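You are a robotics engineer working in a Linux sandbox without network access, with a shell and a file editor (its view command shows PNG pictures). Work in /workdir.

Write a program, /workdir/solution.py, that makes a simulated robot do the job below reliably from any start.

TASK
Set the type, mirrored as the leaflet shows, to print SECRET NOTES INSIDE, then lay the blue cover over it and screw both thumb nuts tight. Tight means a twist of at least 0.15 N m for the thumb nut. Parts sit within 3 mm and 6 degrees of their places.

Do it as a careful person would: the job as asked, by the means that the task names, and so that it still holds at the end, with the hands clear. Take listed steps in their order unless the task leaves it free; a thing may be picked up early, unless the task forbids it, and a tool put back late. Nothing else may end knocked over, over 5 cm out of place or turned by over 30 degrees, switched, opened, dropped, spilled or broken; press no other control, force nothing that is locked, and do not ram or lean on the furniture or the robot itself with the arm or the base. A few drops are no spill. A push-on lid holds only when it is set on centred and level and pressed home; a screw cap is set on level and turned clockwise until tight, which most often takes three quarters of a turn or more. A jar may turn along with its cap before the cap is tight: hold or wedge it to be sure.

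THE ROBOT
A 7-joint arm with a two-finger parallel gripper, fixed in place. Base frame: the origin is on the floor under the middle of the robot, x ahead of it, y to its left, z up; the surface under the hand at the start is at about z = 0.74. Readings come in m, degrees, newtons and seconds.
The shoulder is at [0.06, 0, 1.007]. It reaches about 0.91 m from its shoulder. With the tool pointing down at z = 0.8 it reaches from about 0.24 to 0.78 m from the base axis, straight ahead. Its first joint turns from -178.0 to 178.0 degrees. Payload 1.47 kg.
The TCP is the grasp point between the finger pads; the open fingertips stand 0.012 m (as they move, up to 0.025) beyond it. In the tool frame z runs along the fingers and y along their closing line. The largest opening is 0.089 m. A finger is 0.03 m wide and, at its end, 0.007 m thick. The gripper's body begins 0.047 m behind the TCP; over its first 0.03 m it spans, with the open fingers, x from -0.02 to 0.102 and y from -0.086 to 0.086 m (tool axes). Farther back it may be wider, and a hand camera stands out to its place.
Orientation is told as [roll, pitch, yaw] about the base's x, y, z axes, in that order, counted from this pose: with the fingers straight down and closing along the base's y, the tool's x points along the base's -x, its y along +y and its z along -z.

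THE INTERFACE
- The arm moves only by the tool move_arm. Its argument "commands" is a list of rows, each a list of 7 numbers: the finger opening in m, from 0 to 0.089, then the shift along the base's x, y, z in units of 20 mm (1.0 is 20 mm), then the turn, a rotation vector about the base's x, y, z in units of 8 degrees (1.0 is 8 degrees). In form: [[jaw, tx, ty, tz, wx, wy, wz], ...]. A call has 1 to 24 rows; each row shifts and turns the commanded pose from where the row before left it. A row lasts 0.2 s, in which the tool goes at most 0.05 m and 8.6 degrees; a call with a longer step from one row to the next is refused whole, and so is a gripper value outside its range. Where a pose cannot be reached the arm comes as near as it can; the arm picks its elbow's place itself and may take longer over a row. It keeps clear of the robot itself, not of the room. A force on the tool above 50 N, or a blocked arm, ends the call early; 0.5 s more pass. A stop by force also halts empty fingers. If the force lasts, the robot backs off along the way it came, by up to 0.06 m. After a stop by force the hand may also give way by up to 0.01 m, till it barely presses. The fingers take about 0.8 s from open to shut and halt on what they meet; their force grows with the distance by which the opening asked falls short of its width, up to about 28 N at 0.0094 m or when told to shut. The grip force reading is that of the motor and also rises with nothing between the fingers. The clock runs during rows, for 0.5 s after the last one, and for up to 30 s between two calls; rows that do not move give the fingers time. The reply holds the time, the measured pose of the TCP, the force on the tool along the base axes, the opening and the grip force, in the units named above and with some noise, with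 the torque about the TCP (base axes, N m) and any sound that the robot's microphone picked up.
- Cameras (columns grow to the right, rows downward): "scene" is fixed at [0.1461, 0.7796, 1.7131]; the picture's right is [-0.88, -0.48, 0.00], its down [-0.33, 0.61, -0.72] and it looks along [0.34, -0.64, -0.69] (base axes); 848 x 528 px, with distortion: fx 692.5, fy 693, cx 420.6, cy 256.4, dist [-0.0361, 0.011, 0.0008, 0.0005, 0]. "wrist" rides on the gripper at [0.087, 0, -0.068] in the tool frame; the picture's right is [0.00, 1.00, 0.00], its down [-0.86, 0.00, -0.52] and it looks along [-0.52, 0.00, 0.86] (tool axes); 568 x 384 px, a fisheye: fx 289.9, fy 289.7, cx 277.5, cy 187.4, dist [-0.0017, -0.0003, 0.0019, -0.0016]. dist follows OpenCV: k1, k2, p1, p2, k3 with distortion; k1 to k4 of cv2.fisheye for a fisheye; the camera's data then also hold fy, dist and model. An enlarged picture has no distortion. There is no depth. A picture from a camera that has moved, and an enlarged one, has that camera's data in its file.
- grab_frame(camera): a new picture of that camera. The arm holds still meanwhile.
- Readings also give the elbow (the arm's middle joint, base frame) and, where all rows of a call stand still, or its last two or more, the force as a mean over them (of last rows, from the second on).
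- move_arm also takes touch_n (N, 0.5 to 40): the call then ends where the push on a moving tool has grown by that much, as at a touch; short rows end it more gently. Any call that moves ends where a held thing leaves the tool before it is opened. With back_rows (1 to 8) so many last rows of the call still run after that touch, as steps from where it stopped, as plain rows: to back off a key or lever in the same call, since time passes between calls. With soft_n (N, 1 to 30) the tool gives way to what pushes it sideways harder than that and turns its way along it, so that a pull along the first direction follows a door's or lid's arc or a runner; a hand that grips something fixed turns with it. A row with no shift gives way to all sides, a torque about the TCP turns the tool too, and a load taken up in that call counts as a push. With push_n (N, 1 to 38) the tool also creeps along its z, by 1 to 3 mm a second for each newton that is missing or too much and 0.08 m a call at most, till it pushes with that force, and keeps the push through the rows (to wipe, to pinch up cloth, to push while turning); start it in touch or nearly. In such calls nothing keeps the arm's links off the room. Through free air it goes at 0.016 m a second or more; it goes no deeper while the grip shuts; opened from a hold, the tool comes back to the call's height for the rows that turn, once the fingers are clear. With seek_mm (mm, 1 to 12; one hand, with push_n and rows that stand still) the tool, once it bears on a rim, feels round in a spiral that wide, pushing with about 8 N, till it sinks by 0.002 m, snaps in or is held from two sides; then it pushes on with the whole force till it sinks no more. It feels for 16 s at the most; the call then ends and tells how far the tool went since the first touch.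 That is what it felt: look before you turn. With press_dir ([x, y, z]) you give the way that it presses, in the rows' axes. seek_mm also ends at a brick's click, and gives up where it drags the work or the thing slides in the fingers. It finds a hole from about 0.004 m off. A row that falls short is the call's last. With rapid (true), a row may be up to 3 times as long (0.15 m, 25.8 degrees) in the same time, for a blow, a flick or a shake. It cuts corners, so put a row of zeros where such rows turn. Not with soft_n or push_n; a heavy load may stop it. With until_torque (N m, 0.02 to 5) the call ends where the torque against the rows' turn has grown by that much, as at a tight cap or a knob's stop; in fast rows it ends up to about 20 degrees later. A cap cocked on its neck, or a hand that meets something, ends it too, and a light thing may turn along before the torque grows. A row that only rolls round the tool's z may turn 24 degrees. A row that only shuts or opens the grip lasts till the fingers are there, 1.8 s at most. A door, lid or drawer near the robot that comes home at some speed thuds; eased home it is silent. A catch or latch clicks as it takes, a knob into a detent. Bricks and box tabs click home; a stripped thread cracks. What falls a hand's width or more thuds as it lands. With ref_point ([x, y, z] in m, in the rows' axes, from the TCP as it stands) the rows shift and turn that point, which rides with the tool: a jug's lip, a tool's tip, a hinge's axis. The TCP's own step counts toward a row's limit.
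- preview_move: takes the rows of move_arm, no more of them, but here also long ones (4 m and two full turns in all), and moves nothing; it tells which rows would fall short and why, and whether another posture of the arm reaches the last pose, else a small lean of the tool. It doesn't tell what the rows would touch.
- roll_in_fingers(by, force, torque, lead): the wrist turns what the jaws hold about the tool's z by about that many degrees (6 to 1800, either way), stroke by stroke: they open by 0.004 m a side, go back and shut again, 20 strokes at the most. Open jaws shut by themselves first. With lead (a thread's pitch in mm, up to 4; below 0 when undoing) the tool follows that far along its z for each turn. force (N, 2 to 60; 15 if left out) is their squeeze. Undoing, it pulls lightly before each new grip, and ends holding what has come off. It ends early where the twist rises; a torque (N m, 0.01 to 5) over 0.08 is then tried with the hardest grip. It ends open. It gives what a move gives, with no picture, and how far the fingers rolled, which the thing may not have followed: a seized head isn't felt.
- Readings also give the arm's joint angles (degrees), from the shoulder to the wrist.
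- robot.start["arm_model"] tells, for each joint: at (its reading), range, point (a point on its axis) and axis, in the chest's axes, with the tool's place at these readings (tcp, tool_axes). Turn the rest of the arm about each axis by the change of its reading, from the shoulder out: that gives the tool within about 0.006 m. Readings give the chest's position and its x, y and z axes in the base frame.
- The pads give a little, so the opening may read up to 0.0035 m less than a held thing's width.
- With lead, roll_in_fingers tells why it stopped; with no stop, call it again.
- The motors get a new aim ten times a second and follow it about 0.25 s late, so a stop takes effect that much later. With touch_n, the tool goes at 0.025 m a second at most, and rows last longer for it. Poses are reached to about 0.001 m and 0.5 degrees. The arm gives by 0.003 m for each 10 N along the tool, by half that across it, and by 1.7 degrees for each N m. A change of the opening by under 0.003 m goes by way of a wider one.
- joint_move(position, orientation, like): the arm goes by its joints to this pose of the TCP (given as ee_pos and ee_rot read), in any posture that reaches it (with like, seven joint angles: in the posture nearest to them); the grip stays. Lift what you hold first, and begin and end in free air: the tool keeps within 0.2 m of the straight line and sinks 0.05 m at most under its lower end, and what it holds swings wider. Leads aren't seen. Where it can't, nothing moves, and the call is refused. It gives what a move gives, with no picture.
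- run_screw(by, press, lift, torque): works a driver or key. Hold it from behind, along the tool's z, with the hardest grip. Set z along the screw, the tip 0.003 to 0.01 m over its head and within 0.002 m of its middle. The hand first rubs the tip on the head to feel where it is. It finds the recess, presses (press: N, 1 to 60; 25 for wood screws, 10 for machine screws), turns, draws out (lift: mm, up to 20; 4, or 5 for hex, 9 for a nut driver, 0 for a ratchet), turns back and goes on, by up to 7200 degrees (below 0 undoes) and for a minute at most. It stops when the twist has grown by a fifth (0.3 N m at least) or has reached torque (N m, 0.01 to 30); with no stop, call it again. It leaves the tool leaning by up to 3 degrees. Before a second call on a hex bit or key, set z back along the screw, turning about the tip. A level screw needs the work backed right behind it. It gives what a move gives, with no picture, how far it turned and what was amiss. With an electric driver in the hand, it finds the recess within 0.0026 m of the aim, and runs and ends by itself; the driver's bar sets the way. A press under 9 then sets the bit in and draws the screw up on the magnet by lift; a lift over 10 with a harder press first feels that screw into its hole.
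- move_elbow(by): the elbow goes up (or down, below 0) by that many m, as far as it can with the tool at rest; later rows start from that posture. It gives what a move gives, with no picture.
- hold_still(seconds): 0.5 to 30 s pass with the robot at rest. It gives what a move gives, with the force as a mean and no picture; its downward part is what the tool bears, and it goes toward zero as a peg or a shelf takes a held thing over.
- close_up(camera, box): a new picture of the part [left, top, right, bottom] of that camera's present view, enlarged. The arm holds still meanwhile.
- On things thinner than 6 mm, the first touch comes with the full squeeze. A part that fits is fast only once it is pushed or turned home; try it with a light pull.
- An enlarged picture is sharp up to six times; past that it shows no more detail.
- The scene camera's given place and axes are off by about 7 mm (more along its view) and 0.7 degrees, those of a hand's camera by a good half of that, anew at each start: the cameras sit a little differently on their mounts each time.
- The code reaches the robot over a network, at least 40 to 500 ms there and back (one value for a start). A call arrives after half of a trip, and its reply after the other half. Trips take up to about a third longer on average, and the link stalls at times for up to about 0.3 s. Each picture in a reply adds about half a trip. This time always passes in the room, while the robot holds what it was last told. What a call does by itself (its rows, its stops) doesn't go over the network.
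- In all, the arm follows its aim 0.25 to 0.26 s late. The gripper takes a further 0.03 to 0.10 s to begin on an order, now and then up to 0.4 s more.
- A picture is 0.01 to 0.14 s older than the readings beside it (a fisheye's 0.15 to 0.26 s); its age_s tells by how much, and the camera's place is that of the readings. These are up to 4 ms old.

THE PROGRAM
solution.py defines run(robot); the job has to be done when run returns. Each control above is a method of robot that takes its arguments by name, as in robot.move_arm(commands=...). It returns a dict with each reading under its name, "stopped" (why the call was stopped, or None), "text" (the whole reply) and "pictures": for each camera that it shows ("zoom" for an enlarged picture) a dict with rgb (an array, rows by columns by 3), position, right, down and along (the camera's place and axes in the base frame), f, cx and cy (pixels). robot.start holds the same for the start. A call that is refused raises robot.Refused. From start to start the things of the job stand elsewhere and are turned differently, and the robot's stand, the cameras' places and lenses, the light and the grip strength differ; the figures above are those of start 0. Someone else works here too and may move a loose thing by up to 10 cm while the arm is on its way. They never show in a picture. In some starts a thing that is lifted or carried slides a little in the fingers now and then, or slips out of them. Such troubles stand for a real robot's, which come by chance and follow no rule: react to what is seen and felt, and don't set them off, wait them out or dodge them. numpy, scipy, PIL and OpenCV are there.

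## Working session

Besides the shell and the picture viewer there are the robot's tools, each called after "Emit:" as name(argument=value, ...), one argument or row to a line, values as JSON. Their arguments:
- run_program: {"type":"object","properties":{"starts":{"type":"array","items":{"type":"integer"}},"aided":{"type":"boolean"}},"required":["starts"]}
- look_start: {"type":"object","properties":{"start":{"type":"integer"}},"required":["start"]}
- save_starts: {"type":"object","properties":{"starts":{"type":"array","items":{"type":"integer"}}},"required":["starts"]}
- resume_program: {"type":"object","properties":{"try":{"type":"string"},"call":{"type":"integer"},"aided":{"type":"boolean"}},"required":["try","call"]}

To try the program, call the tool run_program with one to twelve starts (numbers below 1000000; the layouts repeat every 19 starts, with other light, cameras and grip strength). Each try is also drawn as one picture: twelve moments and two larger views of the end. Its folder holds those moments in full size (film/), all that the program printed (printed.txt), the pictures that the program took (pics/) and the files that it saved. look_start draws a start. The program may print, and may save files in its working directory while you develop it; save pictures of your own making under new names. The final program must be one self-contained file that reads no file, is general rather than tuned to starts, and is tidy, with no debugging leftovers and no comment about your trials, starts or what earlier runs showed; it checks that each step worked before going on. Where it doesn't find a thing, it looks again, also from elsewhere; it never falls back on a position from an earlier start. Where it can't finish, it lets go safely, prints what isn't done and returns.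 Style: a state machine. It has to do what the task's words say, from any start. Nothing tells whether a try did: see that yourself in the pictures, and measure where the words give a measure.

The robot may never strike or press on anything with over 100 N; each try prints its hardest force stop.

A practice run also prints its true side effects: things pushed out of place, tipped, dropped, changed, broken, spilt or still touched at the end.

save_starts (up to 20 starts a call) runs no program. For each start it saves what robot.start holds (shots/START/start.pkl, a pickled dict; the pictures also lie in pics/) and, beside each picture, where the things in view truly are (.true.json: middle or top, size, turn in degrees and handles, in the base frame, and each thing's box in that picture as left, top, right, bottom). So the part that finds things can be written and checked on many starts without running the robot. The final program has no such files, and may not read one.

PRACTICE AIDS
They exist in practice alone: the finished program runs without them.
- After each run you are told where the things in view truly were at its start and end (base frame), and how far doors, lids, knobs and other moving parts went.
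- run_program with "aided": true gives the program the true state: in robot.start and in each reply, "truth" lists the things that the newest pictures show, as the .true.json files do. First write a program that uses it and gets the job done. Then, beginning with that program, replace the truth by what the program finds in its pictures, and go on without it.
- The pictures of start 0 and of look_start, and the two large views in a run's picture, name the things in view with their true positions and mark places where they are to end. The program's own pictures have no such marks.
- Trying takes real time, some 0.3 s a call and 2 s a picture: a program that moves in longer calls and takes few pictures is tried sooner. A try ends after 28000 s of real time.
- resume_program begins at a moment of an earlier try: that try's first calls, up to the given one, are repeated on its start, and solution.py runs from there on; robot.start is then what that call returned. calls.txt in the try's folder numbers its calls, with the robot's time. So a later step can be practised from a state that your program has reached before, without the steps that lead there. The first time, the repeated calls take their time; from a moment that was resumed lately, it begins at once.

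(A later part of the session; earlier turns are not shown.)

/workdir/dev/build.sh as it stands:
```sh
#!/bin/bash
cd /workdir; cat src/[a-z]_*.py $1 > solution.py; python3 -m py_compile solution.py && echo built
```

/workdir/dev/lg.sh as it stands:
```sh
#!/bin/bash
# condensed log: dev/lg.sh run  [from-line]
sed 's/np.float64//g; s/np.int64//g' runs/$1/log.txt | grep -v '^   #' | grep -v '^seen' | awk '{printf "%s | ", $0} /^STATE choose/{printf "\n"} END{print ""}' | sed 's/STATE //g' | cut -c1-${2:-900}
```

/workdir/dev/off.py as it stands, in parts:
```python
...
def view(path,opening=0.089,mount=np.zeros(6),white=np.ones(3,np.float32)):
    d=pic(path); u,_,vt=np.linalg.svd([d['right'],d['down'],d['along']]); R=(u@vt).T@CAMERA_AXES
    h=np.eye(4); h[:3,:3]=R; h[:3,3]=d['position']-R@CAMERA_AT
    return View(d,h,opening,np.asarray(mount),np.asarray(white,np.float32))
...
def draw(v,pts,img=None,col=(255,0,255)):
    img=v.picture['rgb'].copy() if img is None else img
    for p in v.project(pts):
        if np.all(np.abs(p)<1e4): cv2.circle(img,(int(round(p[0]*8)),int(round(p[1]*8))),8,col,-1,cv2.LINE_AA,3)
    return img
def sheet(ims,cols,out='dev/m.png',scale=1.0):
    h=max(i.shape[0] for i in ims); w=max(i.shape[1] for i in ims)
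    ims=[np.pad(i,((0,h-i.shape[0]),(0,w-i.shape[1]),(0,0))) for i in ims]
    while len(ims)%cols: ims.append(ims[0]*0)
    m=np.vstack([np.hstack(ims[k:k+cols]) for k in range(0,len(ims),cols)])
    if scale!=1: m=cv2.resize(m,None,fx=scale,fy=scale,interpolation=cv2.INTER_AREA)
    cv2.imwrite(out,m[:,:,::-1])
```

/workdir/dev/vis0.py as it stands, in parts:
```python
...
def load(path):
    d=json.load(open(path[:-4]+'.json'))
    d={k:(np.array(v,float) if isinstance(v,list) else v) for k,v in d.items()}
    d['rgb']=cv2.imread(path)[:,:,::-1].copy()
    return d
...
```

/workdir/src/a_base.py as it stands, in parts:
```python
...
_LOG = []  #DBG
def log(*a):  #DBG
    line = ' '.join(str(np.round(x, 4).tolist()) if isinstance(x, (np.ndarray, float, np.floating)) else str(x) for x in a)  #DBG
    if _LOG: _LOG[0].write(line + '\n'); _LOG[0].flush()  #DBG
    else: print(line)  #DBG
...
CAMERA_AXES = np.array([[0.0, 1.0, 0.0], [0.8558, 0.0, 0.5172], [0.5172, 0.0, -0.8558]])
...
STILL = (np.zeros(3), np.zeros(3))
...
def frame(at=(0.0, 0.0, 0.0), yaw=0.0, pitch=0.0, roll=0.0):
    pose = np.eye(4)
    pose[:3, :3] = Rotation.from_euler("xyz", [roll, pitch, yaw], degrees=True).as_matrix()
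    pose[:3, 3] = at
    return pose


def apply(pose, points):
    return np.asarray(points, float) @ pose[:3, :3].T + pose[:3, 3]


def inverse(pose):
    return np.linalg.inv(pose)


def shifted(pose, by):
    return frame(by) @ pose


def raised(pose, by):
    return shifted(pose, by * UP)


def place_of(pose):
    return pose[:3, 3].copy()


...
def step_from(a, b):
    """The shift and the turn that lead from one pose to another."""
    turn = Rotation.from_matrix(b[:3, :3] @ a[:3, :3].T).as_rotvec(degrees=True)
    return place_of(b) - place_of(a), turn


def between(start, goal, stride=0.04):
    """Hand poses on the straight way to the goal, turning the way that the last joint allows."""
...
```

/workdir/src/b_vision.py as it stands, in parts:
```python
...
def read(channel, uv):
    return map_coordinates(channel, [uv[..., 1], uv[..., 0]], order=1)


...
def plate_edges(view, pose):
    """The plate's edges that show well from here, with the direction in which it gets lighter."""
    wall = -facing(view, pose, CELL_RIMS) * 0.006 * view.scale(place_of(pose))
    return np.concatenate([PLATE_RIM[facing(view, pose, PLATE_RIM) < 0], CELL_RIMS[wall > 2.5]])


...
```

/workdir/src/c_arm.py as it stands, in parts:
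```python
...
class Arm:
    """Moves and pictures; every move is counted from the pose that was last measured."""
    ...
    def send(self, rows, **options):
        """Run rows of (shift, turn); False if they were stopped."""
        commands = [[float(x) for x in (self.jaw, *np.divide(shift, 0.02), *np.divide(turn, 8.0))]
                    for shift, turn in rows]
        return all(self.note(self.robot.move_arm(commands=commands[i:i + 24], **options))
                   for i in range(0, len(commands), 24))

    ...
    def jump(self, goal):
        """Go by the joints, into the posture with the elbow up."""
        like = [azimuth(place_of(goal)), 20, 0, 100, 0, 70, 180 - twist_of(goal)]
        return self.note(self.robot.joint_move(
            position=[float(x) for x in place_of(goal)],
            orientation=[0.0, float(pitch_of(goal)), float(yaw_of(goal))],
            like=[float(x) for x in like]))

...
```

```bash
cd /workdir && dev/lg.sh 011_start2 3000 | tail -n +2 | sed -E "s/\('([A-Z])', \[[^]]*\], -?[0-9]+\)/\1/g; s/grasp [^|]*\| //g" | cut -c1-620 | head -24; python3 - <<'E'
import re
for s in range(3):
    print([l.strip()[:200] for l in open(f'/workdir/runs/011_start{s}/log.txt') if l.startswith(('calibration','leaflet ['))])
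E
```

```text
fetch 113 S | set_block 122 S | held [0.87, 0.94, 0.0, 0.0] [0.89, 0.084, 0.145] [-0.26, 0.97, 0.93, 0.3] [0.892, 0.187, 0.145] | plate [521.1988, 79.075] -90.0061 share 0.6491 55 57 | aim error [0.1789, -0.23, 0.171] | insert [0.6789, 0.27, 8.271] | seek [-0.2211, 0.67, 0.671] | check_block 147 S | plate [521.1396, 78.9365] -89.9726 share 0.6883 77 77 | in cell 0 S [-0.4771, -0.3706] 0.7379 0.9442 | choose 148 S | 
fetch 149 E | set_block 157 E | held [-0.75, 0.82, 0.0, 0.0] [0.795, 0.265, 0.061] [0.58, 0.81, -1.34, 0.85] [0.844, 0.268, 0.116] | plate [521.1718, 78.7809] -89.9174 share 0.6786 55 56 | aim error [-0.6999, -0.0044, -0.4101] | insert [0.0001, 0.1956, 1.9899] | seek [-2.1999, -3.8044, -1.1101] | check_block 183 E | plate [520.1788, 76.0107] -90.5736 share 0.6389 72 72 | in cell 1 E [-0.8395, 0.0545] 0.1473 0.9397 | choose 185 E | 
fetch 185 C | set_block 193 C | held [-1.58, 1.04, 0.0, 0.0] [0.886, 0.211, 0.129] [-0.8, 1.03, -0.82, 0.17] [0.916, 0.22, 0.132] | plate [519.2185, 76.0472] -90.6316 share 0.75 46 52 | aim error [-0.1772, -0.1796, 0.0779] | insert [-0.0772, -1.0796, 8.7779] | seek [0.7228, 2.5204, 0.8779] | check_block 213 C | plate [519.3874, 76.2277] -90.6409 share 0.8052 76 77 | in cell 2 C [-1.1983, 0.3739] 0.7318 0.9507 | choose 215 C | 
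fetch 215 R | set_block 224 R | held [2.4, 0.78, 0.0, 0.0] [0.781, 0.073, 0.133] [3.87, 0.73, -2.06, 1.42] [0.802, 0.201, 0.126] | plate [519.6722, 76.2515] -90.6416 share 0.5814 41 43 | aim error [0.2383, -0.3234, -0.9461] | insert [0.5383, -0.2234, 4.4539] | seek [-0.0617, -1.4234, -2.4461] | check_block 246 R | plate [519.0504, 76.3299] -90.6064 share 0.7353 62 68 | in cell 3 R [-0.3793, 0.2931] -0.2297 0.9449 | choose 248 R | 
fetch 248 E | set_block 256 E | held [1.28, 0.87, 0.0, 0.0] [0.792, 0.206, 0.135] [2.49, 0.86, -1.33, 0.59] [0.825, 0.216, 0.147] | park 263 E | choose 272 E | 
fetch 272 E | set_block 278 E | held [0.7, 0.99, 0.0, 0.0] [0.729, 0.199, 0.102] [5.59, 0.29, 5.82, 17.17] [1.0, 0.032, 0.139] | park 288 E | choose 298 E | 
fetch 298 E | set_block 305 E | held [1.47, 0.86, 0.0, 0.0] [0.786, 0.191, 0.12] [6.11, 0.29, 6.54, 13.42] [1.0, 0.044, 0.149] | park 316 E | choose 328 E | 
fetch 328 E | set_block 334 E | park 334 E | choose 341 E | 
fetch 341 E | set_block 346 E | held [0.94, 0.68, 0.0, 0.0] [0.806, 0.172, 0.125] [0.92, 0.67, 0.03, 0.23] [0.811, 0.181, 0.135] | plate [518.7996, 76.4912] -91.0191 share 0.6296 26 27 | aim error [0.0137, 0.3178, -0.3074] | insert [0.5137, 1.1178, 6.5926] | seek [-4.0863, -2.2822, 0.3926] | check_block 371 E | plate [516.4715, 73.5046] -90.3012 share 0.6444 45 45 | in cell 4 E [-0.4374, -0.594] 0.083 0.9424 | choose 373 E | 
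fetch 373 T | set_block 380 T | held [0.51, 0.76, 0.0, 0.0] [0.793, 0.194, 0.119] [2.48, 0.93, -2.08, 0.85] [0.874, 0.192, 0.133] | plate [520.2868, 73.1727] -87.911 share 0.5714 14 14 | aim error [0.6235, 0.0395, 0.0062] | insert [0.3235, 0.4395, 6.2062] | seek [-2.2765, -1.5605, -1.5938] | check_block 400 T | plate [515.1371, 73.666] -90.9669 share 0.5833 34 36 | in cell 5 T [-1.2555, -0.2821] 1.5173 0.9318 | choose 401 T | 
fetch 401 N | set_block 409 N | held [1.76, 0.95, 0.0, 0.0] [0.795, 0.128, 0.088] [7.2, 2.3, 4.83, 10.09] [1.0, 0.048, 0.04] | park 417 N | choose 425 N | 
fetch 425 N | set_block 430 N | held [0.76, 0.89, 0.0, 0.0] [0.804, 0.162, 0.106] [0.68, 0.89, 0.04, 0.16] [0.807, 0.17, 0.107] | plate [515.4261, 73.492] -90.1491 share 0.9565 46 46 | aim error [-0.6348, -1.385, 1.0991] | insert [-0.3348, -1.785, 8.1991] | seek [0.2652, 1.315, 0.1991] | check_block 446 N | plate [515.3217, 73.7376] -90.2882 share 0.9808 102 104 | in cell 6 N [-0.9021, 0.1484] -0.0442 0.9526 | choose 447 N | 
fetch 447 O | fetch 450 O | set_block 458 O | held [-0.9, 0.72, 0.0, 0.0] [0.798, 0.192, 0.101] [0.81, 0.7, -1.86, 0.57] [0.849, 0.194, 0.097] | park 467 O | choose 474 O | 
fetch 474 O | set_block 479 O | held [0.7, 0.8, 0.0, 0.0] [0.847, 0.172, 0.097] [0.97, 0.82, -0.33, 0.33] [0.856, 0.179, 0.104] | plate [515.1956, 73.7504] -90.2719 share 0.9512 40 41 | aim error [-0.2165, -0.531, -0.3975] | insert [1.3835, -0.031, 6.8025] | seek [0.0835, 0.269, -0.0975] | check_block 493 O | plate [515.4528, 73.6369] -90.3653 share 0.9135 104 104 | in cell 7 O [-0.3833, -0.1588] 2.5538 0.9425 | choose 495 O | 
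fetch 495 T | set_block 501 T | held [-1.35, 0.72, 0.0, 0.0] [0.841, 0.186, 0.113] [0.4, 0.9, -1.89, 0.78] [0.883, 0.184, 0.109] | plate [515.1225, 73.5083] -90.3025 share 0.871 28 31 | aim error [0.8831, -0.2379, -0.121] | insert [1.0831, -0.0379, 6.879] | seek [0.1831, 1.0621, -0.021] | check_block 515 T | plate [515.32, 73.9366] -90.3501 share 0.9889 90 90 | in cell 8 T [-0.8576, -0.1299] -0.3346 0.9329 | choose 517 T | 
fetch 517 E | park 525 E | choose 531 E | 
fetch 531 E | set_block 538 E | held [1.09, 0.81, 0.0, 0.0] [0.797, 0.161, 0.12] [10.02, -0.38, 5.86, 10.84] [1.0, 0.002, 0.232] | park 548 E | choose 559 E | 
fetch 559 E | set_block 564 E | held [0.83, 0.85, 0.0, 0.0] [0.79, 0.182, 0.097] [0.57, 0.85, 0.34, 0.17] [0.808, 0.189, 0.122] | park 570 E | choose 577 E | 
fetch 577 E | set_block 583 E | held [0.65, 0.86, 0.0, 0.0] [0.827, 0.176, 0.116] [0.54, 0.86, 0.11, 0.14] [0.828, 0.184, 0.125] | plate [515.4843, 73.3725] -90.3216 share 0.875 23 24 | aim error [0.0261, 0.0133, 0.6976] | insert [0.3261, 0.2133, 6.8976] | seek [-0.0739, 0.6133, 0.0976] | check_block 605 E | plate [515.5776, 73.5385] -90.3725 share 0.9342 76 76 | in cell 9 E [-0.5103, -0.1893] 0.2853 0.9311 | choose 607 E | 
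fetch 607 S | park 620 S | choose 632 S | 
fetch 633 S | set_block 645 S | held [-0.09, 0.94, 0.0, 0.0] [0.83, 0.175, 0.11] [0.21, 0.97, -0.32, 0.39] [0.842, 0.181, 0.12] | plate [515.5776, 73.5385] -90.3725 share 0.0 6 6 | plate [516.1867, 74.4998] -90.2865 share 0.9722 70 72 | set_block 663 S | held [0.55, 0.03, 0.0, 0.0] [0.862, 0.155, 0.123] [0.37, 0.04, 0.13, 0.29] [0.87, 0.18, 0.132] | plate [516.1867, 74.4998] -90.2865 share 0.0 5 5 | plate [516.2238, 74.5041] -90.2764 share 1.0 66 66 | set_block 683 S | held [-0.78, 0.13, 0.0, 0.0] [0.793, 0.171, 0.116] [0.95, 0.18, -1.85, 0.76] [0.826, 0.176, 0.123] | park 693 S | choose 703 S | 
fetch 703 S | set_block 711 S | park 711 S | choose 719 S | 
fetch 719 S | set_block 726 S | held [-0.04, 0.87, 0.0, 0.0] [0.881, 0.175, 0.121] [0.24, 0.89, -0.27, 0.29] [0.889, 0.18, 0.135] | plate [516.2238, 74.5041] -90.2764 share 0.0 7 7 | plate [509.1671, 74.3319] -90.2773 share 0.6769 44 65 | set_block 742 S | held [-0.29, -0.12, 0.0, 0.0] [0.848, 0.174, 0.13] [-0.29, -0.11, 0.01, 0.09] [0.849, 0.177, 0.133] | plate [509.1671, 74.3319] -90.2773 share 0.0 6 7 | plate [516.0847, 74.4676] -90.3066 share 0.92 69 75 | set_block 759 S | held [0.66, -0.07, 0.0, 0.0] [0.762, 0.181, 0.103] [2.52, -0.13, -1.99, 0.87] [0.833, 0.181, 0.122] | plate [516.0847, 74.4676] -90.3066 s
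fetch 781 S | set_block 787 S | held [0.39, 0.95, 0.0, 0.0] [0.859, 0.172, 0.077] [1.01, 0.96, -0.57, 0.58] [0.89, 0.18, 0.123] | plate [516.2149, 74.3574] -90.289 share 0.0 6 6 | plate [516.0264, 74.549] -90.2943 share 1.0 68 68 | set_block 801 S | held [-0.11, -0.55, 0.0, 0.0] [0.758, 0.175, 0.139] [0.91, -0.61, -1.12, 0.3] [0.81, 0.177, 0.139] | park 809 S | choose 820 S | 
['leaflet [0.8287, 0.0436, 0.74] -86.2862 [1.0357999801635742, 1.017300009727478, 0.945900022983551]', 'calibration [1.77, 0.25, -8.17, -4.15, -9.06, -6.11, 8.39, 3.35, -0.09, -1.71] [0.92, 0.99, 1.0, 0.82, 0.99] [np.int64(211), np.int64(199), np.int64(136), np.int64(221), np.int64(199)] [0.5696, -0.020', 'leaflet [0.8345, 0.0387, 0.7399] -86.4054']
['leaflet [0.8443, 0.0903, 0.74] -87.5538 [1.0321999788284302, 1.0134999752044678, 0.9519000053405762]', 'calibration [2.47, -0.65, -3.12, 3.9, 5.4, 0.7, 1.66, 3.73, 0.44, -0.42] [0.86, 0.93, 0.88, 0.85, 0.99] [np.int64(221), np.int64(199), np.int64(136), np.int64(221), np.int64(221)] [0.5697, 0.0803, 0.7', 'leaflet [0.8429, 0.0926, 0.7404] -87.6665']
['leaflet [0.7939, 0.0861, 0.74] -90.1487 [1.0407999753952026, 1.0092999935150146, 0.9466999769210815]', 'calibration [2.27, -0.94, -6.51, 4.4, -5.88, -0.84, 4.42, 0.59, -0.08, -0.06] [0.78, 0.98, 0.87, 0.88, 0.99] [np.int64(211), np.int64(199), np.int64(136), np.int64(221), np.int64(199)] [0.5206, 0.0796', 'leaflet [0.7947, 0.0778, 0.7399] -90.0255']
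```

```bash
cd /workdir && cat > dev/pairs.py <<'E'
import re,glob,sys
def pairs(run):
    """picture files with the state they were taken in, the opening and the log lines that follow"""
    L=open(f'/workdir/runs/{run}/log.txt').read().replace('np.float64','').split('\n')
    F=sorted(f for f in glob.glob(f'/workdir/runs/{run}/pics/*.png') if '/000_' not in f); out=[]; st=''
    for i,l in enumerate(L):
        if l.startswith('STATE'): st=l
        if ' picture opening' in l: out.append((F[len(out)],st,float(l.split()[-1]),L[i+1:i+3]))
    return out
def cal(run):
    import numpy as np
    t=open(f'/workdir/runs/{run}/log.txt').read()
    m=np.array(eval(re.findall(r'calibration (\[[^]]*\])',t)[-1]))[:6]/1000
    w=eval(re.findall(r'leaflet \[[^]]*\] \S+ (\[[^]]*\])',t)[-1]); return m,w
if __name__=='__main__':
    for p in pairs(sys.argv[1]):
        if sys.argv[2] in p[1]: print(p[0].split('/')[-1],p[1][6:30],p[3][0][:90])
E
python3 dev/pairs.py 011_start2 set_block | head -20; python3 dev/pairs.py 011_start1 set_block | head -3;  python3 dev/pairs.py 011_start2 check_block
```

```text
069_zoom.png set_block 122 ('S', [0.5 held [0.87, 0.94, 0.0, 0.0] [0.89, 0.084, 0.145] [-0.26, 0.97, 0.93, 0.3] [0.892, 0.187, 0
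088_zoom.png set_block 157 ('E', [0.7 held [-0.75, 0.82, 0.0, 0.0] [0.795, 0.265, 0.061] [0.58, 0.81, -1.34, 0.85] [0.844, 0.268
109_zoom.png set_block 193 ('C', [0.3 held [-1.58, 1.04, 0.0, 0.0] [0.886, 0.211, 0.129] [-0.8, 1.03, -0.82, 0.17] [0.916, 0.22,
127_zoom.png set_block 224 ('R', [0.3 held [2.4, 0.78, 0.0, 0.0] [0.781, 0.073, 0.133] [3.87, 0.73, -2.06, 1.42] [0.802, 0.201, 
148_zoom.png set_block 256 ('E', [0.3 held [1.28, 0.87, 0.0, 0.0] [0.792, 0.206, 0.135] [2.49, 0.86, -1.33, 0.59] [0.825, 0.216,
162_zoom.png set_block 278 ('E', [0.4 held [0.7, 0.99, 0.0, 0.0] [0.729, 0.199, 0.102] [5.59, 0.29, 5.82, 17.17] [1.0, 0.032, 0.
176_zoom.png set_block 305 ('E', [0.4 held [1.47, 0.86, 0.0, 0.0] [0.786, 0.191, 0.12] [6.11, 0.29, 6.54, 13.42] [1.0, 0.044, 0.
200_zoom.png set_block 346 ('E', [0.4 held [0.94, 0.68, 0.0, 0.0] [0.806, 0.172, 0.125] [0.92, 0.67, 0.03, 0.23] [0.811, 0.181, 
222_zoom.png set_block 380 ('T', [0.4 held [0.51, 0.76, 0.0, 0.0] [0.793, 0.194, 0.119] [2.48, 0.93, -2.08, 0.85] [0.874, 0.192,
242_zoom.png set_block 409 ('N', [0.3 held [1.76, 0.95, 0.0, 0.0] [0.795, 0.128, 0.088] [7.2, 2.3, 4.83, 10.09] [1.0, 0.048, 0.0
255_zoom.png set_block 430 ('N', [0.4 held [0.76, 0.89, 0.0, 0.0] [0.804, 0.162, 0.106] [0.68, 0.89, 0.04, 0.16] [0.807, 0.17, 0
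279_zoom.png set_block 458 ('O', [0.6 held [-0.9, 0.72, 0.0, 0.0] [0.798, 0.192, 0.101] [0.81, 0.7, -1.86, 0.57] [0.849, 0.194, 
292_zoom.png set_block 479 ('O', [0.4 held [0.7, 0.8, 0.0, 0.0] [0.847, 0.172, 0.097] [0.97, 0.82, -0.33, 0.33] [0.856, 0.179, 0
311_zoom.png set_block 501 ('T', [0.5 held [-1.35, 0.72, 0.0, 0.0] [0.841, 0.186, 0.113] [0.4, 0.9, -1.89, 0.78] [0.883, 0.184, 
341_zoom.png set_block 538 ('E', [0.7 held [1.09, 0.81, 0.0, 0.0] [0.797, 0.161, 0.12] [10.02, -0.38, 5.86, 10.84] [1.0, 0.002, 
353_zoom.png set_block 564 ('E', [0.4 held [0.83, 0.85, 0.0, 0.0] [0.79, 0.182, 0.097] [0.57, 0.85, 0.34, 0.17] [0.808, 0.189, 0
367_zoom.png set_block 583 ('E', [0.4 held [0.65, 0.86, 0.0, 0.0] [0.827, 0.176, 0.116] [0.54, 0.86, 0.11, 0.14] [0.828, 0.184, 
397_zoom.png set_block 645 ('S', [0.4 held [-0.09, 0.94, 0.0, 0.0] [0.83, 0.175, 0.11] [0.21, 0.97, -0.32, 0.39] [0.842, 0.181, 
400_zoom.png set_block 645 ('S', [0.4 plate [516.1867, 74.4998] -90.2865 share 0.9722 70 72
403_zoom.png set_block 663 ('S', [0.4 held [0.55, 0.03, 0.0, 0.0] [0.862, 0.155, 0.123] [0.37, 0.04, 0.13, 0.29] [0.87, 0.18, 0.
062_zoom.png set_block 112 ('S', [0.4 held [-1.77, -0.65, 0.0, 0.0] [0.679, 0.182, 0.195] [0.6, 0.32, 8.9, 8.69] [1.0, 0.055, 0.
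078_zoom.png set_block 144 ('S', [0.4 held [-0.64, -0.79, 0.0, 0.0] [0.718, 0.096, 0.041] [8.38, 0.78, -0.34, 15.58] [1.0, 0.014
095_zoom.png set_block 172 ('S', [0.4 held [-0.11, -0.64, 0.0, 0.0] [0.648, 0.132, 0.127] [9.56, 2.35, 1.42, 9.83] [1.0, 0.028, 
079_zoom.png check_block 147 ('S', [0 plate [521.1396, 78.9365] -89.9726 share 0.6883 77 77
100_zoom.png check_block 183 ('E', [0 plate [520.1788, 76.0107] -90.5736 share 0.6389 72 72
117_zoom.png check_block 213 ('C', [0 plate [519.3874, 76.2277] -90.6409 share 0.8052 76 77
138_zoom.png check_block 246 ('R', [0 plate [519.0504, 76.3299] -90.6064 share 0.7353 62 68
212_zoom.png check_block 371 ('E', [0 plate [516.4715, 73.5046] -90.3012 share 0.6444 45 45
232_zoom.png check_block 400 ('T', [0 plate [515.1371, 73.666] -90.9669 share 0.5833 34 36
266_zoom.png check_block 446 ('N', [0 plate [515.3217, 73.7376] -90.2882 share 0.9808 102 104
302_zoom.png check_block 493 ('O', [0 plate [515.4528, 73.6369] -90.3653 share 0.9135 104 104
321_zoom.png check_block 515 ('T', [0 plate [515.32, 73.9366] -90.3501 share 0.9889 90 90
377_zoom.png check_block 605 ('E', [0 plate [515.5776, 73.5385] -90.3725 share 0.9342 76 76
```

```bash
cd /workdir && cat > dev/t18.py <<'E'
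from off import *; import pairs
ims=[]
for run,n,op,pl in (('011_start2','069',0.019,(0.5206,0.0796,-90.05)),('011_start2','162',0.019,(0.519,0.0763,-90.6)),('011_start2','397',0.019,(0.516,0.0745,-90.3)),('011_start2','079',0.025,(0.5206,0.0796,-90.05)),('011_start2','232',0.025,(0.5155,0.0738,-90.3)),('011_start1','062',0.019,(0.5697,0.0803,-90))):
    m,w=pairs.cal(run); v=view(f'runs/{run}/pics/{n}_zoom.png',op,m,w)
    p=frame((pl[0],pl[1],0.74),pl[2])
    img=np.uint8(255*(v.picture['rgb']/255.)**0.55)
    ims.append(draw(v,apply(p,plate_edges(v,p)[:,0]),img))
sheet(ims,3)
E
python3 dev/t18.py
```

```text
(no output)
```

View /workdir/dev/m.png

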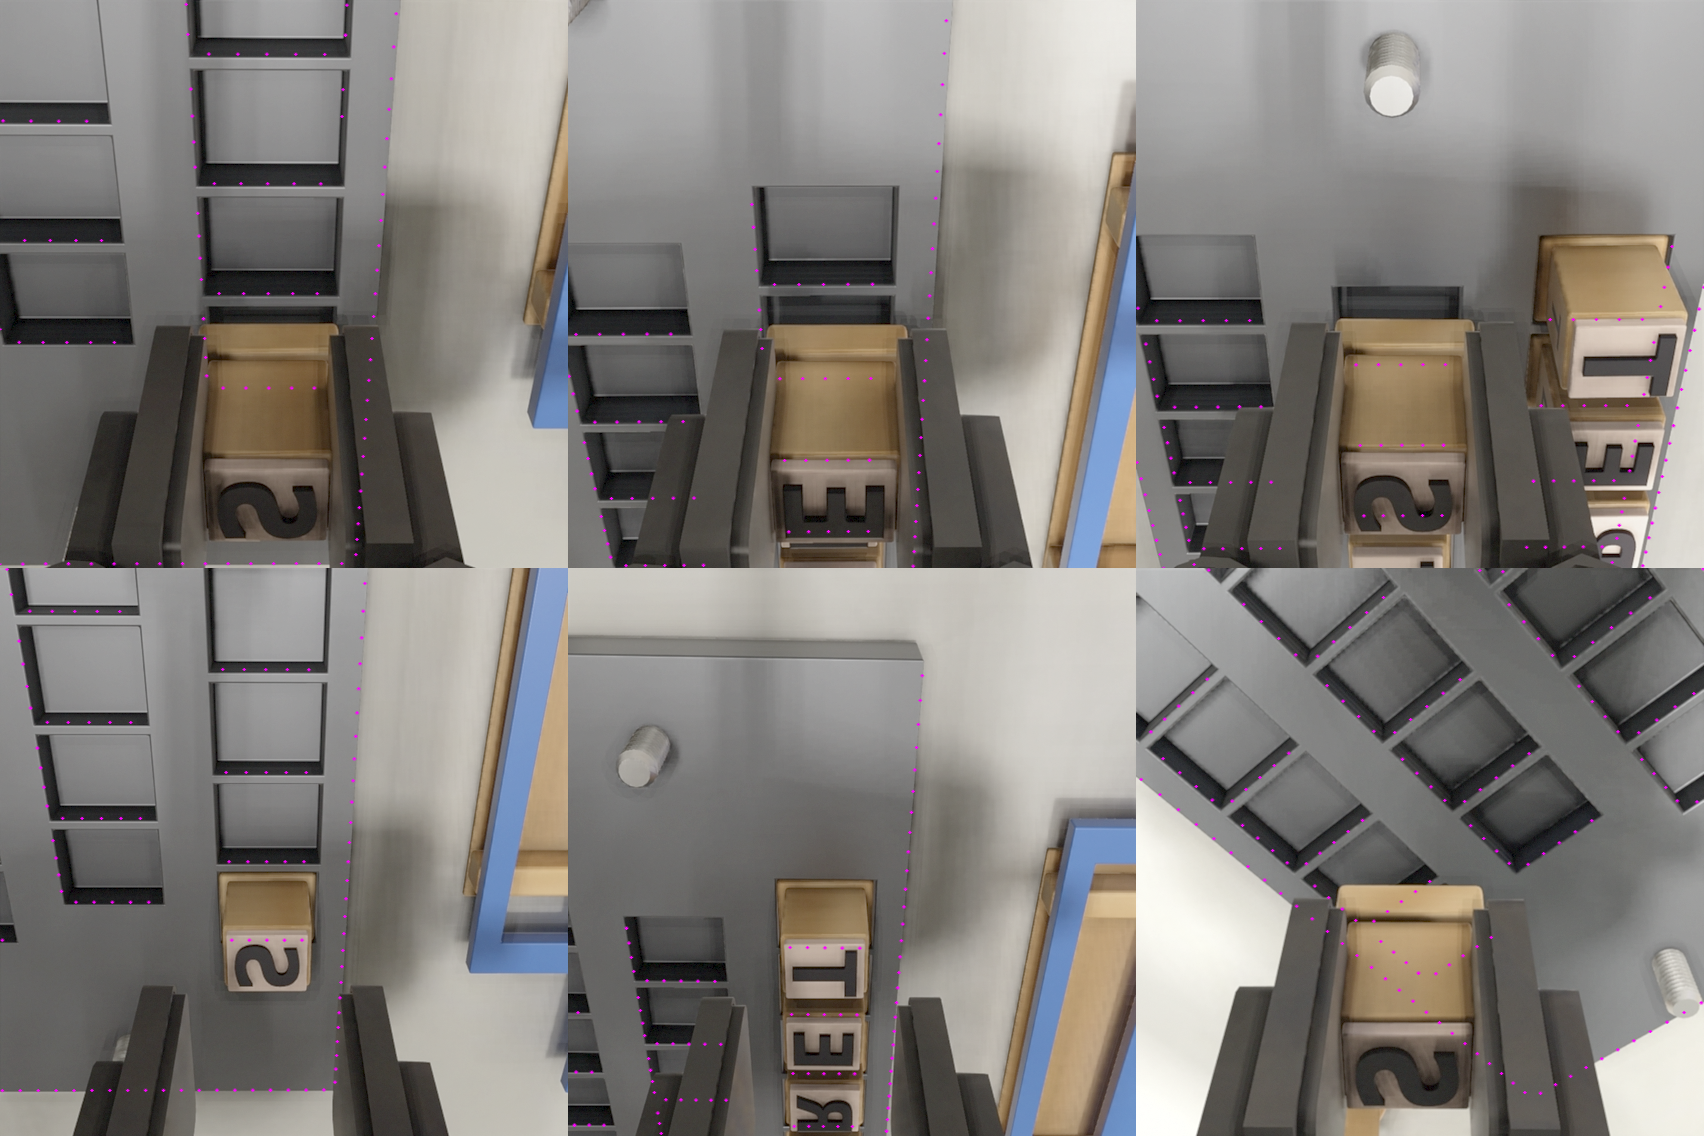

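```bash
cd /workdir && sed 's/np.float64//g; s/np.int64//g' runs/011_start1/log.txt | awk '/STATE set_block 112/{f=1} f{print; n++} n>4{exit}' | cut -c1-460; grep -m3 'plate found\|calibration' runs/011_start1/log.txt | cut -c1-300; cat > dev/t19.py <<'E'
from off import *; import pickle
for s in range(0,19,3):
    d=pickle.load(open(f'shots/{s}/start.pkl','rb')); r=d['ee_rot']; h=frame(d['ee_pos'],r[2],r[1],r[0]); p=d['pictures']['wrist']
    print(s,apply(inverse(h),p['position']).round(4),(np.array([p['right'],p['down'],p['along']])@h[:3,:3]).round(4).tolist(),p['f'],p['cx'],p['cy'])
E
python3 dev/t19.py; cat runs/011_start2/calls.txt | sed -n 48,54p | cut -c1-250
```

```text
STATE set_block 112 ('S', [0.4041, 0.1467, 0.7404], 100)
   #45 t 94.8 [0.5569, 0.0594, 0.8385] [-0.1, -0.2, -132.1] F [-0.1, -0.9, -0.1] Tz 0.0 w 0.0187 q [-31, 82, 94, 83, 97, -95, -175] out of reach, approached as far as the arm can: row 20 (row 20: joint 6, 7 at its end (1 is at the shoulder); short by 0.008 m and 5.0 degrees)
   #46 t 95.6 [0.5565, 0.0592, 0.8387] [-0.1, -0.2, -131.6] F [-0.3, 0.7, 0.3] Tz -0.04 w 0.0187 q [-31, 82, 94, 83, 97, -95, -176] out of reach, approached as far as the arm can: row 1 (row 1: joint 6, 7 at its end (1 is at the shoulder); short by 0.01 m and 7.0 degrees)
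   #47 t 96.5 [0.5564, 0.059, 0.8386] [0.3, 0.1, -131.6] F [0.0, -0.5, -0.3] Tz 0.01 w 0.0187 q [-31, 82, 94, 84, 97, -94, -175] out of reach, approached as far as the arm can: row 1 (row 1: joint 6, 7 at its end (1 is at the shoulder); short by 0.005 m and 3.0 degrees)
   #48 picture opening 0.0187
plate found [0.566, 0.082, 0.74] -90.0 0.6984999775886536
calibration [2.47, -0.65, -3.12, 3.9, 5.4, 0.7, 1.66, 3.73, 0.44, -0.42] [0.86, 0.93, 0.88, 0.85, 0.99] [np.int64(221), np.int64(199), np.int64(136), np.int64(221), np.int64(221)] [0.5697, 0.0803, 0.7404] -90.4151
0 [-0.087   0.      0.0679] [[-0.0003, 1.0, -0.0013], [0.8558, 0.0009, 0.5172], [0.5172, -0.0008, -0.8558]] 289.9 277.5 187.4
3 [-0.0865  0.0007  0.0678] [[0.0003, 1.0, 0.0009], [0.8555, -0.0008, 0.5177], [0.5178, 0.0007, -0.8555]] 289.9 277.5 187.4
6 [-0.086   0.0003  0.0674] [[0.0, 1.0, 0.0009], [0.8559, -0.0005, 0.5172], [0.5172, 0.0008, -0.8559]] 289.9 277.5 187.4
9 [-0.0862  0.0001  0.0678] [[0.0002, 1.0, 0.0003], [0.8561, -0.0004, 0.5168], [0.5168, 0.0001, -0.8561]] 289.9 277.5 187.4
12 [-0.0858  0.      0.0679] [[-0.0002, 1.0, 0.0014], [0.8565, -0.0005, 0.5162], [0.5161, 0.0013, -0.8565]] 289.9 277.5 187.4
15 [-0.0865  0.0006  0.0677] [[0.0002, 1.0, 0.0003], [0.8566, -0.0003, 0.5161], [0.5161, 0.0002, -0.8566]] 289.9 277.5 187.4
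18 [-0.0863  0.0007  0.0681] [[-0.0011, 1.0, 0.0001], [0.8554, 0.0009, 0.518], [0.518, 0.0006, -0.8554]] 289.9 277.5 187.4
48 99.1 s move_arm
49 100.0 s move_arm
50 101.2 s move_arm
51 106.7 s move_arm
52 108.0 s move_arm
53 110.2 s move_arm
54 110.4 s close_up
```

```bash
cd /workdir && grep '^   #.* t ' runs/011_start1/log.txt | head -30 | sed -E 's/ F \[[^]]*\] Tz [^ ]*//' | cut -c1-200; cat > dev/t20.py <<'E'
from off import *; import pairs,re
for run in ('011_start2','011_start0'):
    L=open(f'runs/{run}/log.txt').read().split('\n'); F=sorted(f for f in glob.glob(f'runs/{run}/pics/*.png') if '/000_' not in f); k=0; R=[]
    for l in L:
        m=re.match(r'   #\d+ t \S+ (\[[^]]*\]) (\[[^]]*\])',l)
        if m: r=eval(m[2]); h=frame(eval(m[1]),r[2],r[1],r[0])
        if ' picture opening' in l:
            p=json.load(open(F[k][:-4]+'.json')); k+=1; R.append(apply(inverse(h),p['position'])*1000)
    R=np.array(R); print(run,np.median(R,0).round(2),R.std(0).round(2)); print(R[:45,0].round(1).tolist()); print(R[:45,1].round(1).tolist())
E
python3 dev/t20.py
```

```text
   #0 t 0.0 [0.4475, -0.119, 0.9972] [0.0, 0.0, 0.0] w 0.0892 q [-102, -47, 65, 123, 42, 84, 128]
   #1 t 3.3 [0.5253, 0.0505, 1.0698] [0.1, 54.9, 179.9] w 0.0892 q [15, -30, -14, 150, -60, 7, 56]
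   #2 t 4.3 [0.5254, 0.0501, 1.07] [0.0, 54.9, 179.8] w 0.0892 q [15, -30, -14, 150, -60, 7, 56]
   #5 t 9.9 [0.4601, 0.0505, 1.097] [-0.2, 31.1, -179.8] w 0.0892 q [37, -41, -21, 140, -29, 52, 29]
   #7 t 18.5 [0.5683, 0.0685, 0.9123] [0.2, -8.1, 89.8] w 0.0892 q [26, 12, -22, 113, 15, 57, 86]
   #9 t 21.4 [0.5657, 0.2068, 0.8561] [-0.1, 47.9, 90.3] w 0.0892 q [55, 47, -25, 79, -21, 86, 129]
   #11 t 25.4 [0.5155, 0.0821, 0.906] [0.4, 15.2, -180.0] w 0.0892 q [46, -7, -34, 139, -13, 33, 21]
   #13 t 29.3 [0.5647, -0.0418, 0.8557] [-0.5, 48.1, -90.3] w 0.0892 q [108, -47, -120, 107, 6, 62, -110]
   #15 t 32.2 [0.5661, 0.0954, 0.9136] [0.1, -8.3, -89.9] w 0.0892 q [148, -20, -128, 109, -26, 64, -60]
   #17 t 38.5 [0.6144, 0.0802, 1.0108] [-0.3, 58.1, 179.8] w 0.0892 q [104, 26, -90, 126, 123, 3, -94]
   #19 t 44.0 [0.5658, 0.0792, 0.9981] [0.6, 31.2, -179.5] w 0.0892 q [32, 11, -22, 99, 176, -40, -167]
   #21 t 48.9 [0.6583, -0.2559, 0.9685] [-0.5, 32.7, 179.5] w 0.0892 q [-54, 76, 107, 56, 90, -79, -175] out of reach, approached as far as the arm can: row 10 (row 10: joint 7 at its end (1 is at the
   #23 t 52.5 [0.6721, -0.0432, 0.9649] [0.2, 33.1, 180.0] w 0.0892 q [-46, 70, 99, 84, 88, -75, -137]
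   #25 t 56.2 [0.6709, 0.2031, 0.9679] [0.0, 33.1, -179.9] w 0.0892 q [-7, 65, 86, 65, 86, -79, -120]
   #27 t 58.5 [0.6711, 0.2774, 0.9687] [0.1, 33.1, -179.9] w 0.0892 q [21, 70, 79, 25, 85, -80, -135] out of reach, approached as far as the arm can: row 3 (row 3: the arm is stretched; short by 0.035
   #29 t 63.3 [0.6246, 0.3274, 0.968] [-0.2, 30.1, -179.9] w 0.0892 q [28, 70, 78, 23, 86, -84, -131] out of reach, approached as far as the arm can: row 3 (row 3: the arm is stretched; short by 0.035
   #31 t 67.3 [0.5073, 0.2056, 0.9753] [-0.3, 21.9, 179.8] w 0.0892 q [-24, 47, 89, 101, 111, -77, -102]
   #33 t 71.5 [0.5059, -0.0456, 0.9748] [0.2, 22.2, 180.0] w 0.0892 q [-71, 56, 106, 115, 110, -74, -128]
   #35 t 75.4 [0.5066, -0.2932, 0.9744] [-0.1, 21.9, 180.0] w 0.0892 q [-81, 70, 104, 85, 106, -83, -171]
   #37 t 78.8 [0.3346, -0.2949, 0.9851] [-0.1, 14.0, 179.9] w 0.0892 q [-110, 68, 113, 111, 118, -88, -172]
   #39 t 80.9 [0.3347, -0.295, 0.9851] [-0.1, 13.9, 179.9] w 0.0892 q [-112, 63, 110, 110, 121, -84, -175] out of reach, approached as far as the arm can: row 1
   #40 t 84.3 [0.407, 0.1431, 0.8431] [0.1, 0.1, 100.4] w 0.0326 q [-25, 32, 63, 116, 144, -54, -43]
   #42 t 88.0 [0.4032, 0.144, 0.7807] [0.1, 0.1, 100.5] w 0.0326 q [-18, 37, 55, 120, 137, -46, -37]
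   #43 t 88.9 [0.405, 0.1433, 0.7789] [0.1, 0.1, 99.9] w 0.0326 q [-18, 37, 55, 119, 137, -46, -36]
   #44 t 90.1 [0.405, 0.1433, 0.7788] [0.1, 0.1, 99.9] w 0.0187 q [-18, 37, 55, 119, 137, -46, -36]
   #45 t 94.8 [0.5569, 0.0594, 0.8385] [-0.1, -0.2, -132.1] w 0.0187 q [-31, 82, 94, 83, 97, -95, -175] out of reach, approached as far as the arm can: row 20 (row 20: joint 6, 7 at its end (1 is at t
   #46 t 95.6 [0.5565, 0.0592, 0.8387] [-0.1, -0.2, -131.6] w 0.0187 q [-31, 82, 94, 83, 97, -95, -176] out of reach, approached as far as the arm can: row 1 (row 1: joint 6, 7 at its end (1 is at the
   #47 t 96.5 [0.5564, 0.059, 0.8386] [0.3, 0.1, -131.6] w 0.0187 q [-31, 82, 94, 84, 97, -94, -175] out of reach, approached as far as the arm can: row 1 (row 1: joint 6, 7 at its end (1 is at the sh
   #49 t 102.5 [0.4524, 0.0612, 0.844] [-0.1, 0.2, -171.4] w 0.0187 q [-46, 60, 86, 115, 116, -74, -124]
   #50 t 106.8 [0.4544, 0.0614, 0.7788] [-0.1, 0.2, -170.8] w 0.0187 q [-43, 63, 78, 117, 110, -68, -122] stopped in row 18: the force on the tool changed by as much as was asked; the commanded pose n
011_start2 [-86.75   0.37  67.74] [0.42 0.33 0.24]
[-86.8, -86.8, -87.1, -86.4, -86.7, -86.9, -86.4, -86.7, -86.6, -87.0, -86.8, -87.2, -87.0, -87.0, -86.9, -87.1, -87.2, -87.2, -87.2, -87.2, -87.2, -87.1, -86.6, -86.5, -86.4, -86.4, -85.9, -86.5, -85.7, -86.4, -86.1, -87.1, -86.5, -86.6, -87.3, -86.4, -87.2, -86.4, -87.3, -86.1, -87.5, -87.4, -86.5, -86.4, -87.3]
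[0.4, 0.4, 0.3, -0.5, -0.6, 0.2, 0.4, 0.5, 0.2, 0.1, 0.6, 0.3, 0.4, 0.2, 0.1, 0.4, 0.0, 0.3, 0.3, 0.3, 0.0, -0.1, -0.5, 0.6, 0.5, 0.5, 0.4, 0.8, 0.4, 0.8, 0.4, -0.1, 0.7, 0.4, 0.0, 0.6, 0.1, 0.6, 0.5, 0.7, -0.0, 0.2, 0.3, 0.8, -0.7]
011_start0 [-86.43  -0.18  67.85] [0.29 0.32 0.21]
[-86.4, -86.3, -86.4, -86.3, -86.3, -86.1, -86.6, -86.4, -86.6, -86.2, -86.1, -86.1, -86.0, -86.3, -86.6, -86.4, -85.9, -85.7, -86.6, -86.2, -85.8, -86.3, -86.4, -86.7, -86.1, -86.4, -86.0, -86.7, -86.6, -86.6, -86.5, -86.5, -86.5, -86.4, -86.9, -86.6, -86.6, -85.9, -86.6, -86.7, -86.7, -86.7, -86.3, -86.9, -86.9]
[-0.2, -0.2, 0.1, 0.5, 0.4, -0.2, -0.3, -0.5, -0.3, 0.1, -0.4, 0.3, -0.1, -0.3, 0.1, 0.2, -0.7, -0.1, -0.4, -0.1, 0.4, 0.1, -0.2, -0.6, -0.1, -0.1, -0.1, -0.5, -0.6, 0.5, -0.5, -0.3, 0.7, -0.4, -0.1, -0.4, -0.3, -0.0, -0.4, -0.3, 0.1, -0.4, -0.1, -0.5, -0.4]
```

```bash
cd /workdir && cat > dev/x1.py <<'E'

def run(robot):
    _LOG.append(open('log.txt', 'w'))
    arm = Arm(robot); goal = frame((0.56, 0.05, 0.86), -90)
    arm.jump(raised(goal, 0.12))
    C = raised(goal, 0.12)
    def show(tag, r=None):
        r = r or arm.reply
        if 'ee_pos' not in r: print(tag, list(r)); return
        p = frame(r['ee_pos'], *r['ee_rot'][::-1]); s, t = step_from(C, p)
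        cam = [apply(inverse(p), q['position']).round(4).tolist() for k, q in r.get('pictures', {}).items() if k != 'scene']
        print(tag, r['time'], (s * 1000).round(1).tolist(), t.round(1).tolist(), cam)
    def move(to, stride=0.04, rest=0, **o):
        nonlocal C
        P = between(C, to, stride); arm.send([step_from(a, b) for a, b in zip([C] + P, P)] + [STILL] * rest, **o); C = to
    show('jump')
    move(goal); show('down')
    show('pic', robot.close_up(camera='wrist', box=[100, 100, 300, 300]))
    show('pic', robot.close_up(camera='wrist', box=[100, 100, 300, 300]))
    for k in range(4): show('hold', robot.hold_still(seconds=0.5))
    show('hold3', robot.hold_still(seconds=3))
    for d in ((0.001, 0, 0), (0.001, 0, 0), (-0.001, 0, 0), (0, 0.001, 0), (0, 0.001, 0), (0, -0.002, 0), (0.005, 0, 0), (0, 0.005, 0)):
        move(shifted(C, d)); show(str(d)); show('  hold', robot.hold_still(seconds=1))
    for k in range(3):
        move(raised(C, -0.012), 0.003, touch_n=5); show('desc'); move(raised(C, -0.009), 0.003, touch_n=5); show(' desc2'); move(raised(C, 0.021)); show('  up')
    for k in range(2):
        move(raised(C, -0.012), 0.001); show('slow desc'); move(raised(C, -0.009), 0.001); show(' desc2'); move(raised(C, 0.021)); show('  up')
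    print(arm.reply['text'])
E
dev/build.sh dev/x1.py
```

```text
built
```

Emit:
run_program(
  starts=[2],
)

```text
start 2: the program ran to its end; ended at 62 s after 40 calls; force stops 0; side effects: none; picture: runs/012_start2/film.png
truly, at the start (base frame, m): type block middle [0.435, -0.256, 0.756], turned -33.0 degrees; type block middle [0.745, 0.042, 0.756], turned 71.0 degrees; type block middle [0.362, 0.422, 0.756], turned -45.0 degrees; type block middle [0.383, 0.039, 0.756], turned 155.0 degrees; type block middle [0.744, -0.01, 0.756], turned -126.0 degrees; type block middle [0.51, 0.283, 0.756], turned -49.0 degrees; type block middle [0.718, -0.11, 0.756], turned -131.0 degrees; type block middle [0.689, -0.21, 0.756], turned 9.0 degrees; type block middle [0.405, 0.181, 0.756], turned 130.0 degrees; type block middle [0.382, 0.278, 0.756], turned 163.0 degrees; type block middle [0.548, -0.091, 0.756], turned 88.0 degrees; type block middle [0.591, 0.236, 0.756], turned -61.0 degrees; type block middle [0.353, 0.088, 0.756], turned 165.0 degrees; type block middle [0.631, 0.439, 0.756], turned -58.0 degrees; type block middle [0.733, 0.25, 0.756], turned -171.0 degrees; type block middle [0.356, 0.215, 0.756], turned -3.0 degrees
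truly, at the end (base frame, m): type block middle [0.435, -0.256, 0.756], turned -33.0 degrees; type block middle [0.745, 0.042, 0.756], turned 71.0 degrees; type block middle [0.362, 0.422, 0.756], turned -45.0 degrees; type block middle [0.383, 0.039, 0.756], turned 155.0 degrees; type block middle [0.744, -0.01, 0.756], turned -126.0 degrees; type block middle [0.51, 0.283, 0.756], turned -49.0 degrees; type block middle [0.689, -0.21, 0.756], turned 9.0 degrees; type block middle [0.405, 0.181, 0.756], turned 130.0 degrees; type block middle [0.382, 0.278, 0.756], turned 163.0 degrees; type block middle [0.548, -0.091, 0.756], turned 88.0 degrees; type block middle [0.591, 0.236, 0.756], turned -61.0 degrees; type block middle [0.353, 0.088, 0.756], turned 165.0 degrees; type block middle [0.631, 0.439, 0.756], turned -58.0 degrees; type block middle [0.733, 0.25, 0.756], turned -171.0 degrees; type block middle [0.356, 0.215, 0.756], turned -3.0 degrees; type block middle [0.725, 0.365, 0.756], turned 120.0 degrees
jump 5.5 [-0.2, 0.2, -0.2] [-0.1, -0.0, 0.1] []
down 6.9 [1.0, 1.5, -0.4] [-0.0, 0.1, 0.1] []
pic ['stopped', 'text', '2.35 times; it has an f, cx and cy of its own', 'pictures']
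pic ['stopped', 'text', '2.35 times; it has an f, cx and cy of its own', 'pictures']
hold 8.6 [0.9, 1.3, 0.1] [0.0, 0.0, 0.1] []
hold 9.8 [0.9, 1.3, 0.1] [0.0, 0.0, 0.1] []
hold 11.0 [0.9, 1.3, 0.1] [0.0, 0.0, 0.1] []
hold 12.1 [0.9, 1.3, 0.1] [0.0, 0.0, 0.1] []
hold3 15.8 [0.9, 1.3, 0.0] [0.0, 0.0, 0.1] []
(0.001, 0, 0) 16.6 [0.8, 0.9, -0.4] [-0.1, -0.0, -0.0] []
  hold 18.3 [0.6, 1.2, -0.3] [0.0, 0.0, 0.0] []
(0.001, 0, 0) 19.1 [0.1, 0.3, 1.0] [0.0, 0.0, 0.0] []
  hold 20.8 [0.0, 0.4, 0.9] [0.0, 0.0, 0.0] []
(-0.001, 0, 0) 21.7 [1.0, 0.4, 0.9] [0.0, 0.0, 0.0] []
  hold 23.3 [1.0, 0.4, 0.9] [0.0, 0.0, 0.0] []
(0, 0.001, 0) 24.2 [0.8, 0.2, -0.5] [0.0, 0.0, 0.0] []
  hold 25.9 [0.8, 0.2, -0.5] [0.0, 0.0, 0.0] []
(0, 0.001, 0) 26.7 [0.8, -0.8, -0.5] [0.0, 0.0, 0.0] []
  hold 28.4 [0.8, -0.8, -0.5] [0.0, 0.0, 0.0] []
(0, -0.002, 0) 29.3 [-0.2, 0.6, -0.4] [-0.1, -0.0, 0.1] []
  hold 30.9 [0.1, -0.1, -0.2] [0.0, 0.0, 0.0] []
(0.005, 0, 0) 31.8 [0.3, -0.4, -0.1] [0.0, 0.0, 0.0] []
  hold 33.5 [0.1, -0.3, -0.3] [0.0, 0.0, 0.1] []
(0, 0.005, 0) 34.4 [0.5, -0.7, -0.3] [-0.1, -0.0, 0.1] []
  hold 36.2 [0.5, -0.9, -0.3] [0.0, 0.0, 0.0] []
desc 37.9 [0.7, -0.5, 0.3] [-0.1, -0.0, -0.0] []
 desc2 39.3 [0.3, -0.5, -1.1] [-0.1, -0.0, 0.1] []
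  up 40.2 [-0.9, -0.7, -0.6] [0.0, 0.0, 0.0] []
desc 41.9 [-0.7, 0.4, 0.0] [-0.1, -0.0, 0.1] []
 desc2 43.4 [-0.7, 1.0, 0.1] [-0.1, -0.0, 0.1] []
  up 44.2 [-0.3, 1.2, -0.7] [0.0, 0.0, 0.0] []
desc 45.9 [0.8, 0.3, 0.7] [-0.1, -0.0, 0.1] []
 desc2 47.4 [0.2, -0.7, -1.3] [-0.1, 0.1, -0.0] []
  up 48.4 [2.1, -1.7, 0.5] [0.0, -0.1, -0.0] []
slow desc 51.7 [-0.4, 0.3, 1.2] [0.0, 0.0, 0.0] []
 desc2 54.4 [0.1, -0.5, 0.6] [-0.1, -0.0, 0.1] []
  up 55.2 [-1.3, 0.3, -0.3] [0.0, -0.1, -0.0] []
slow desc 58.6 [0.1, 0.1, 0.0] [-0.1, -0.0, 0.1] []
 desc2 61.2 [0.5, -0.1, 1.0] [-0.1, -0.0, 0.1] []
  up 62.1 [-0.4, 0.5, 1.0] [0.0, 0.0, 0.0] []
time: 62.1
ee_pos: [0.5656, 0.0555, 0.861]
ee_rot: [0.0, 0.0, -90.0]
contact_force: [1.0, -0.6, -0.3]
ft_torque: [0.0, 0.03, -0.02]
width: 0.0887
finger_force: 0.0
joint angles: [-5.7, 15.0, 12.6, 117.0, -4.4, 48.5, -80.6]
elbow: [0.1843, -0.0019, 1.2768]
joints allow a turn about the tool's z of: [260.0, -100.0]
chest position: [0.0, -0.0001, 1.0071]
chest axes: [[1.0, 0.0, 0.0], [0.0, 1.0, 0.0], [0.0, 0.0, 1.0]]
```

```bash
cd /workdir && cat > dev/x1.py <<'E'

def run(robot):
    _LOG.append(open('log.txt', 'w'))
    arm = Arm(robot); goal = frame((0.56, 0.05, 0.86), -90)
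    def rel(r, q):
        p = frame(r['ee_pos'], *r['ee_rot'][::-1])
        u, _, vt = np.linalg.svd([q['right'], q['down'], q['along']]); R = (u @ vt) @ p[:3, :3]
        return (apply(inverse(p), q['position']) * 1000).round(1).tolist(), Rotation.from_matrix(R.T @ CAMERA_AXES).as_rotvec(degrees=True).round(2).tolist()
    print('start', rel(robot.start, robot.start['pictures']['wrist']))
    arm.jump(raised(goal, 0.12))
    C = raised(goal, 0.12)
    def move(to, stride=0.04, rest=0, **o):
        nonlocal C
        P = between(C, to, stride); arm.send([step_from(a, b) for a, b in zip([C] + P, P)] + [STILL] * rest, **o); C = to
    for d, yaw in (((0, 0, 0), -90), ((0.03, 0, 0), -90), ((0, 0, 0), -90), ((0, 0.03, 0), -90), ((0, 0, 0), -90), ((0, 0, 0.03), -90), ((0, 0, 0), -90), ((0, 0, 0), -130), ((0, 0, 0), -90), ((0, 0, 0), 90)):
        move(frame(place_of(goal) + d, yaw), rest=1); a = arm.reply
        q = robot.close_up(camera='wrist', box=[100, 100, 300, 300])['pictures']['zoom']
        b = robot.hold_still(seconds=1)
        q2 = robot.close_up(camera='wrist', box=[100, 100, 300, 300])['pictures']['zoom']
        c = robot.hold_still(seconds=0.5)
        print(d, yaw, rel(a, q), rel(b, q)[0], rel(b, q2)[0], rel(c, q2))
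E
dev/build.sh dev/x1.py
```

```text
built
```

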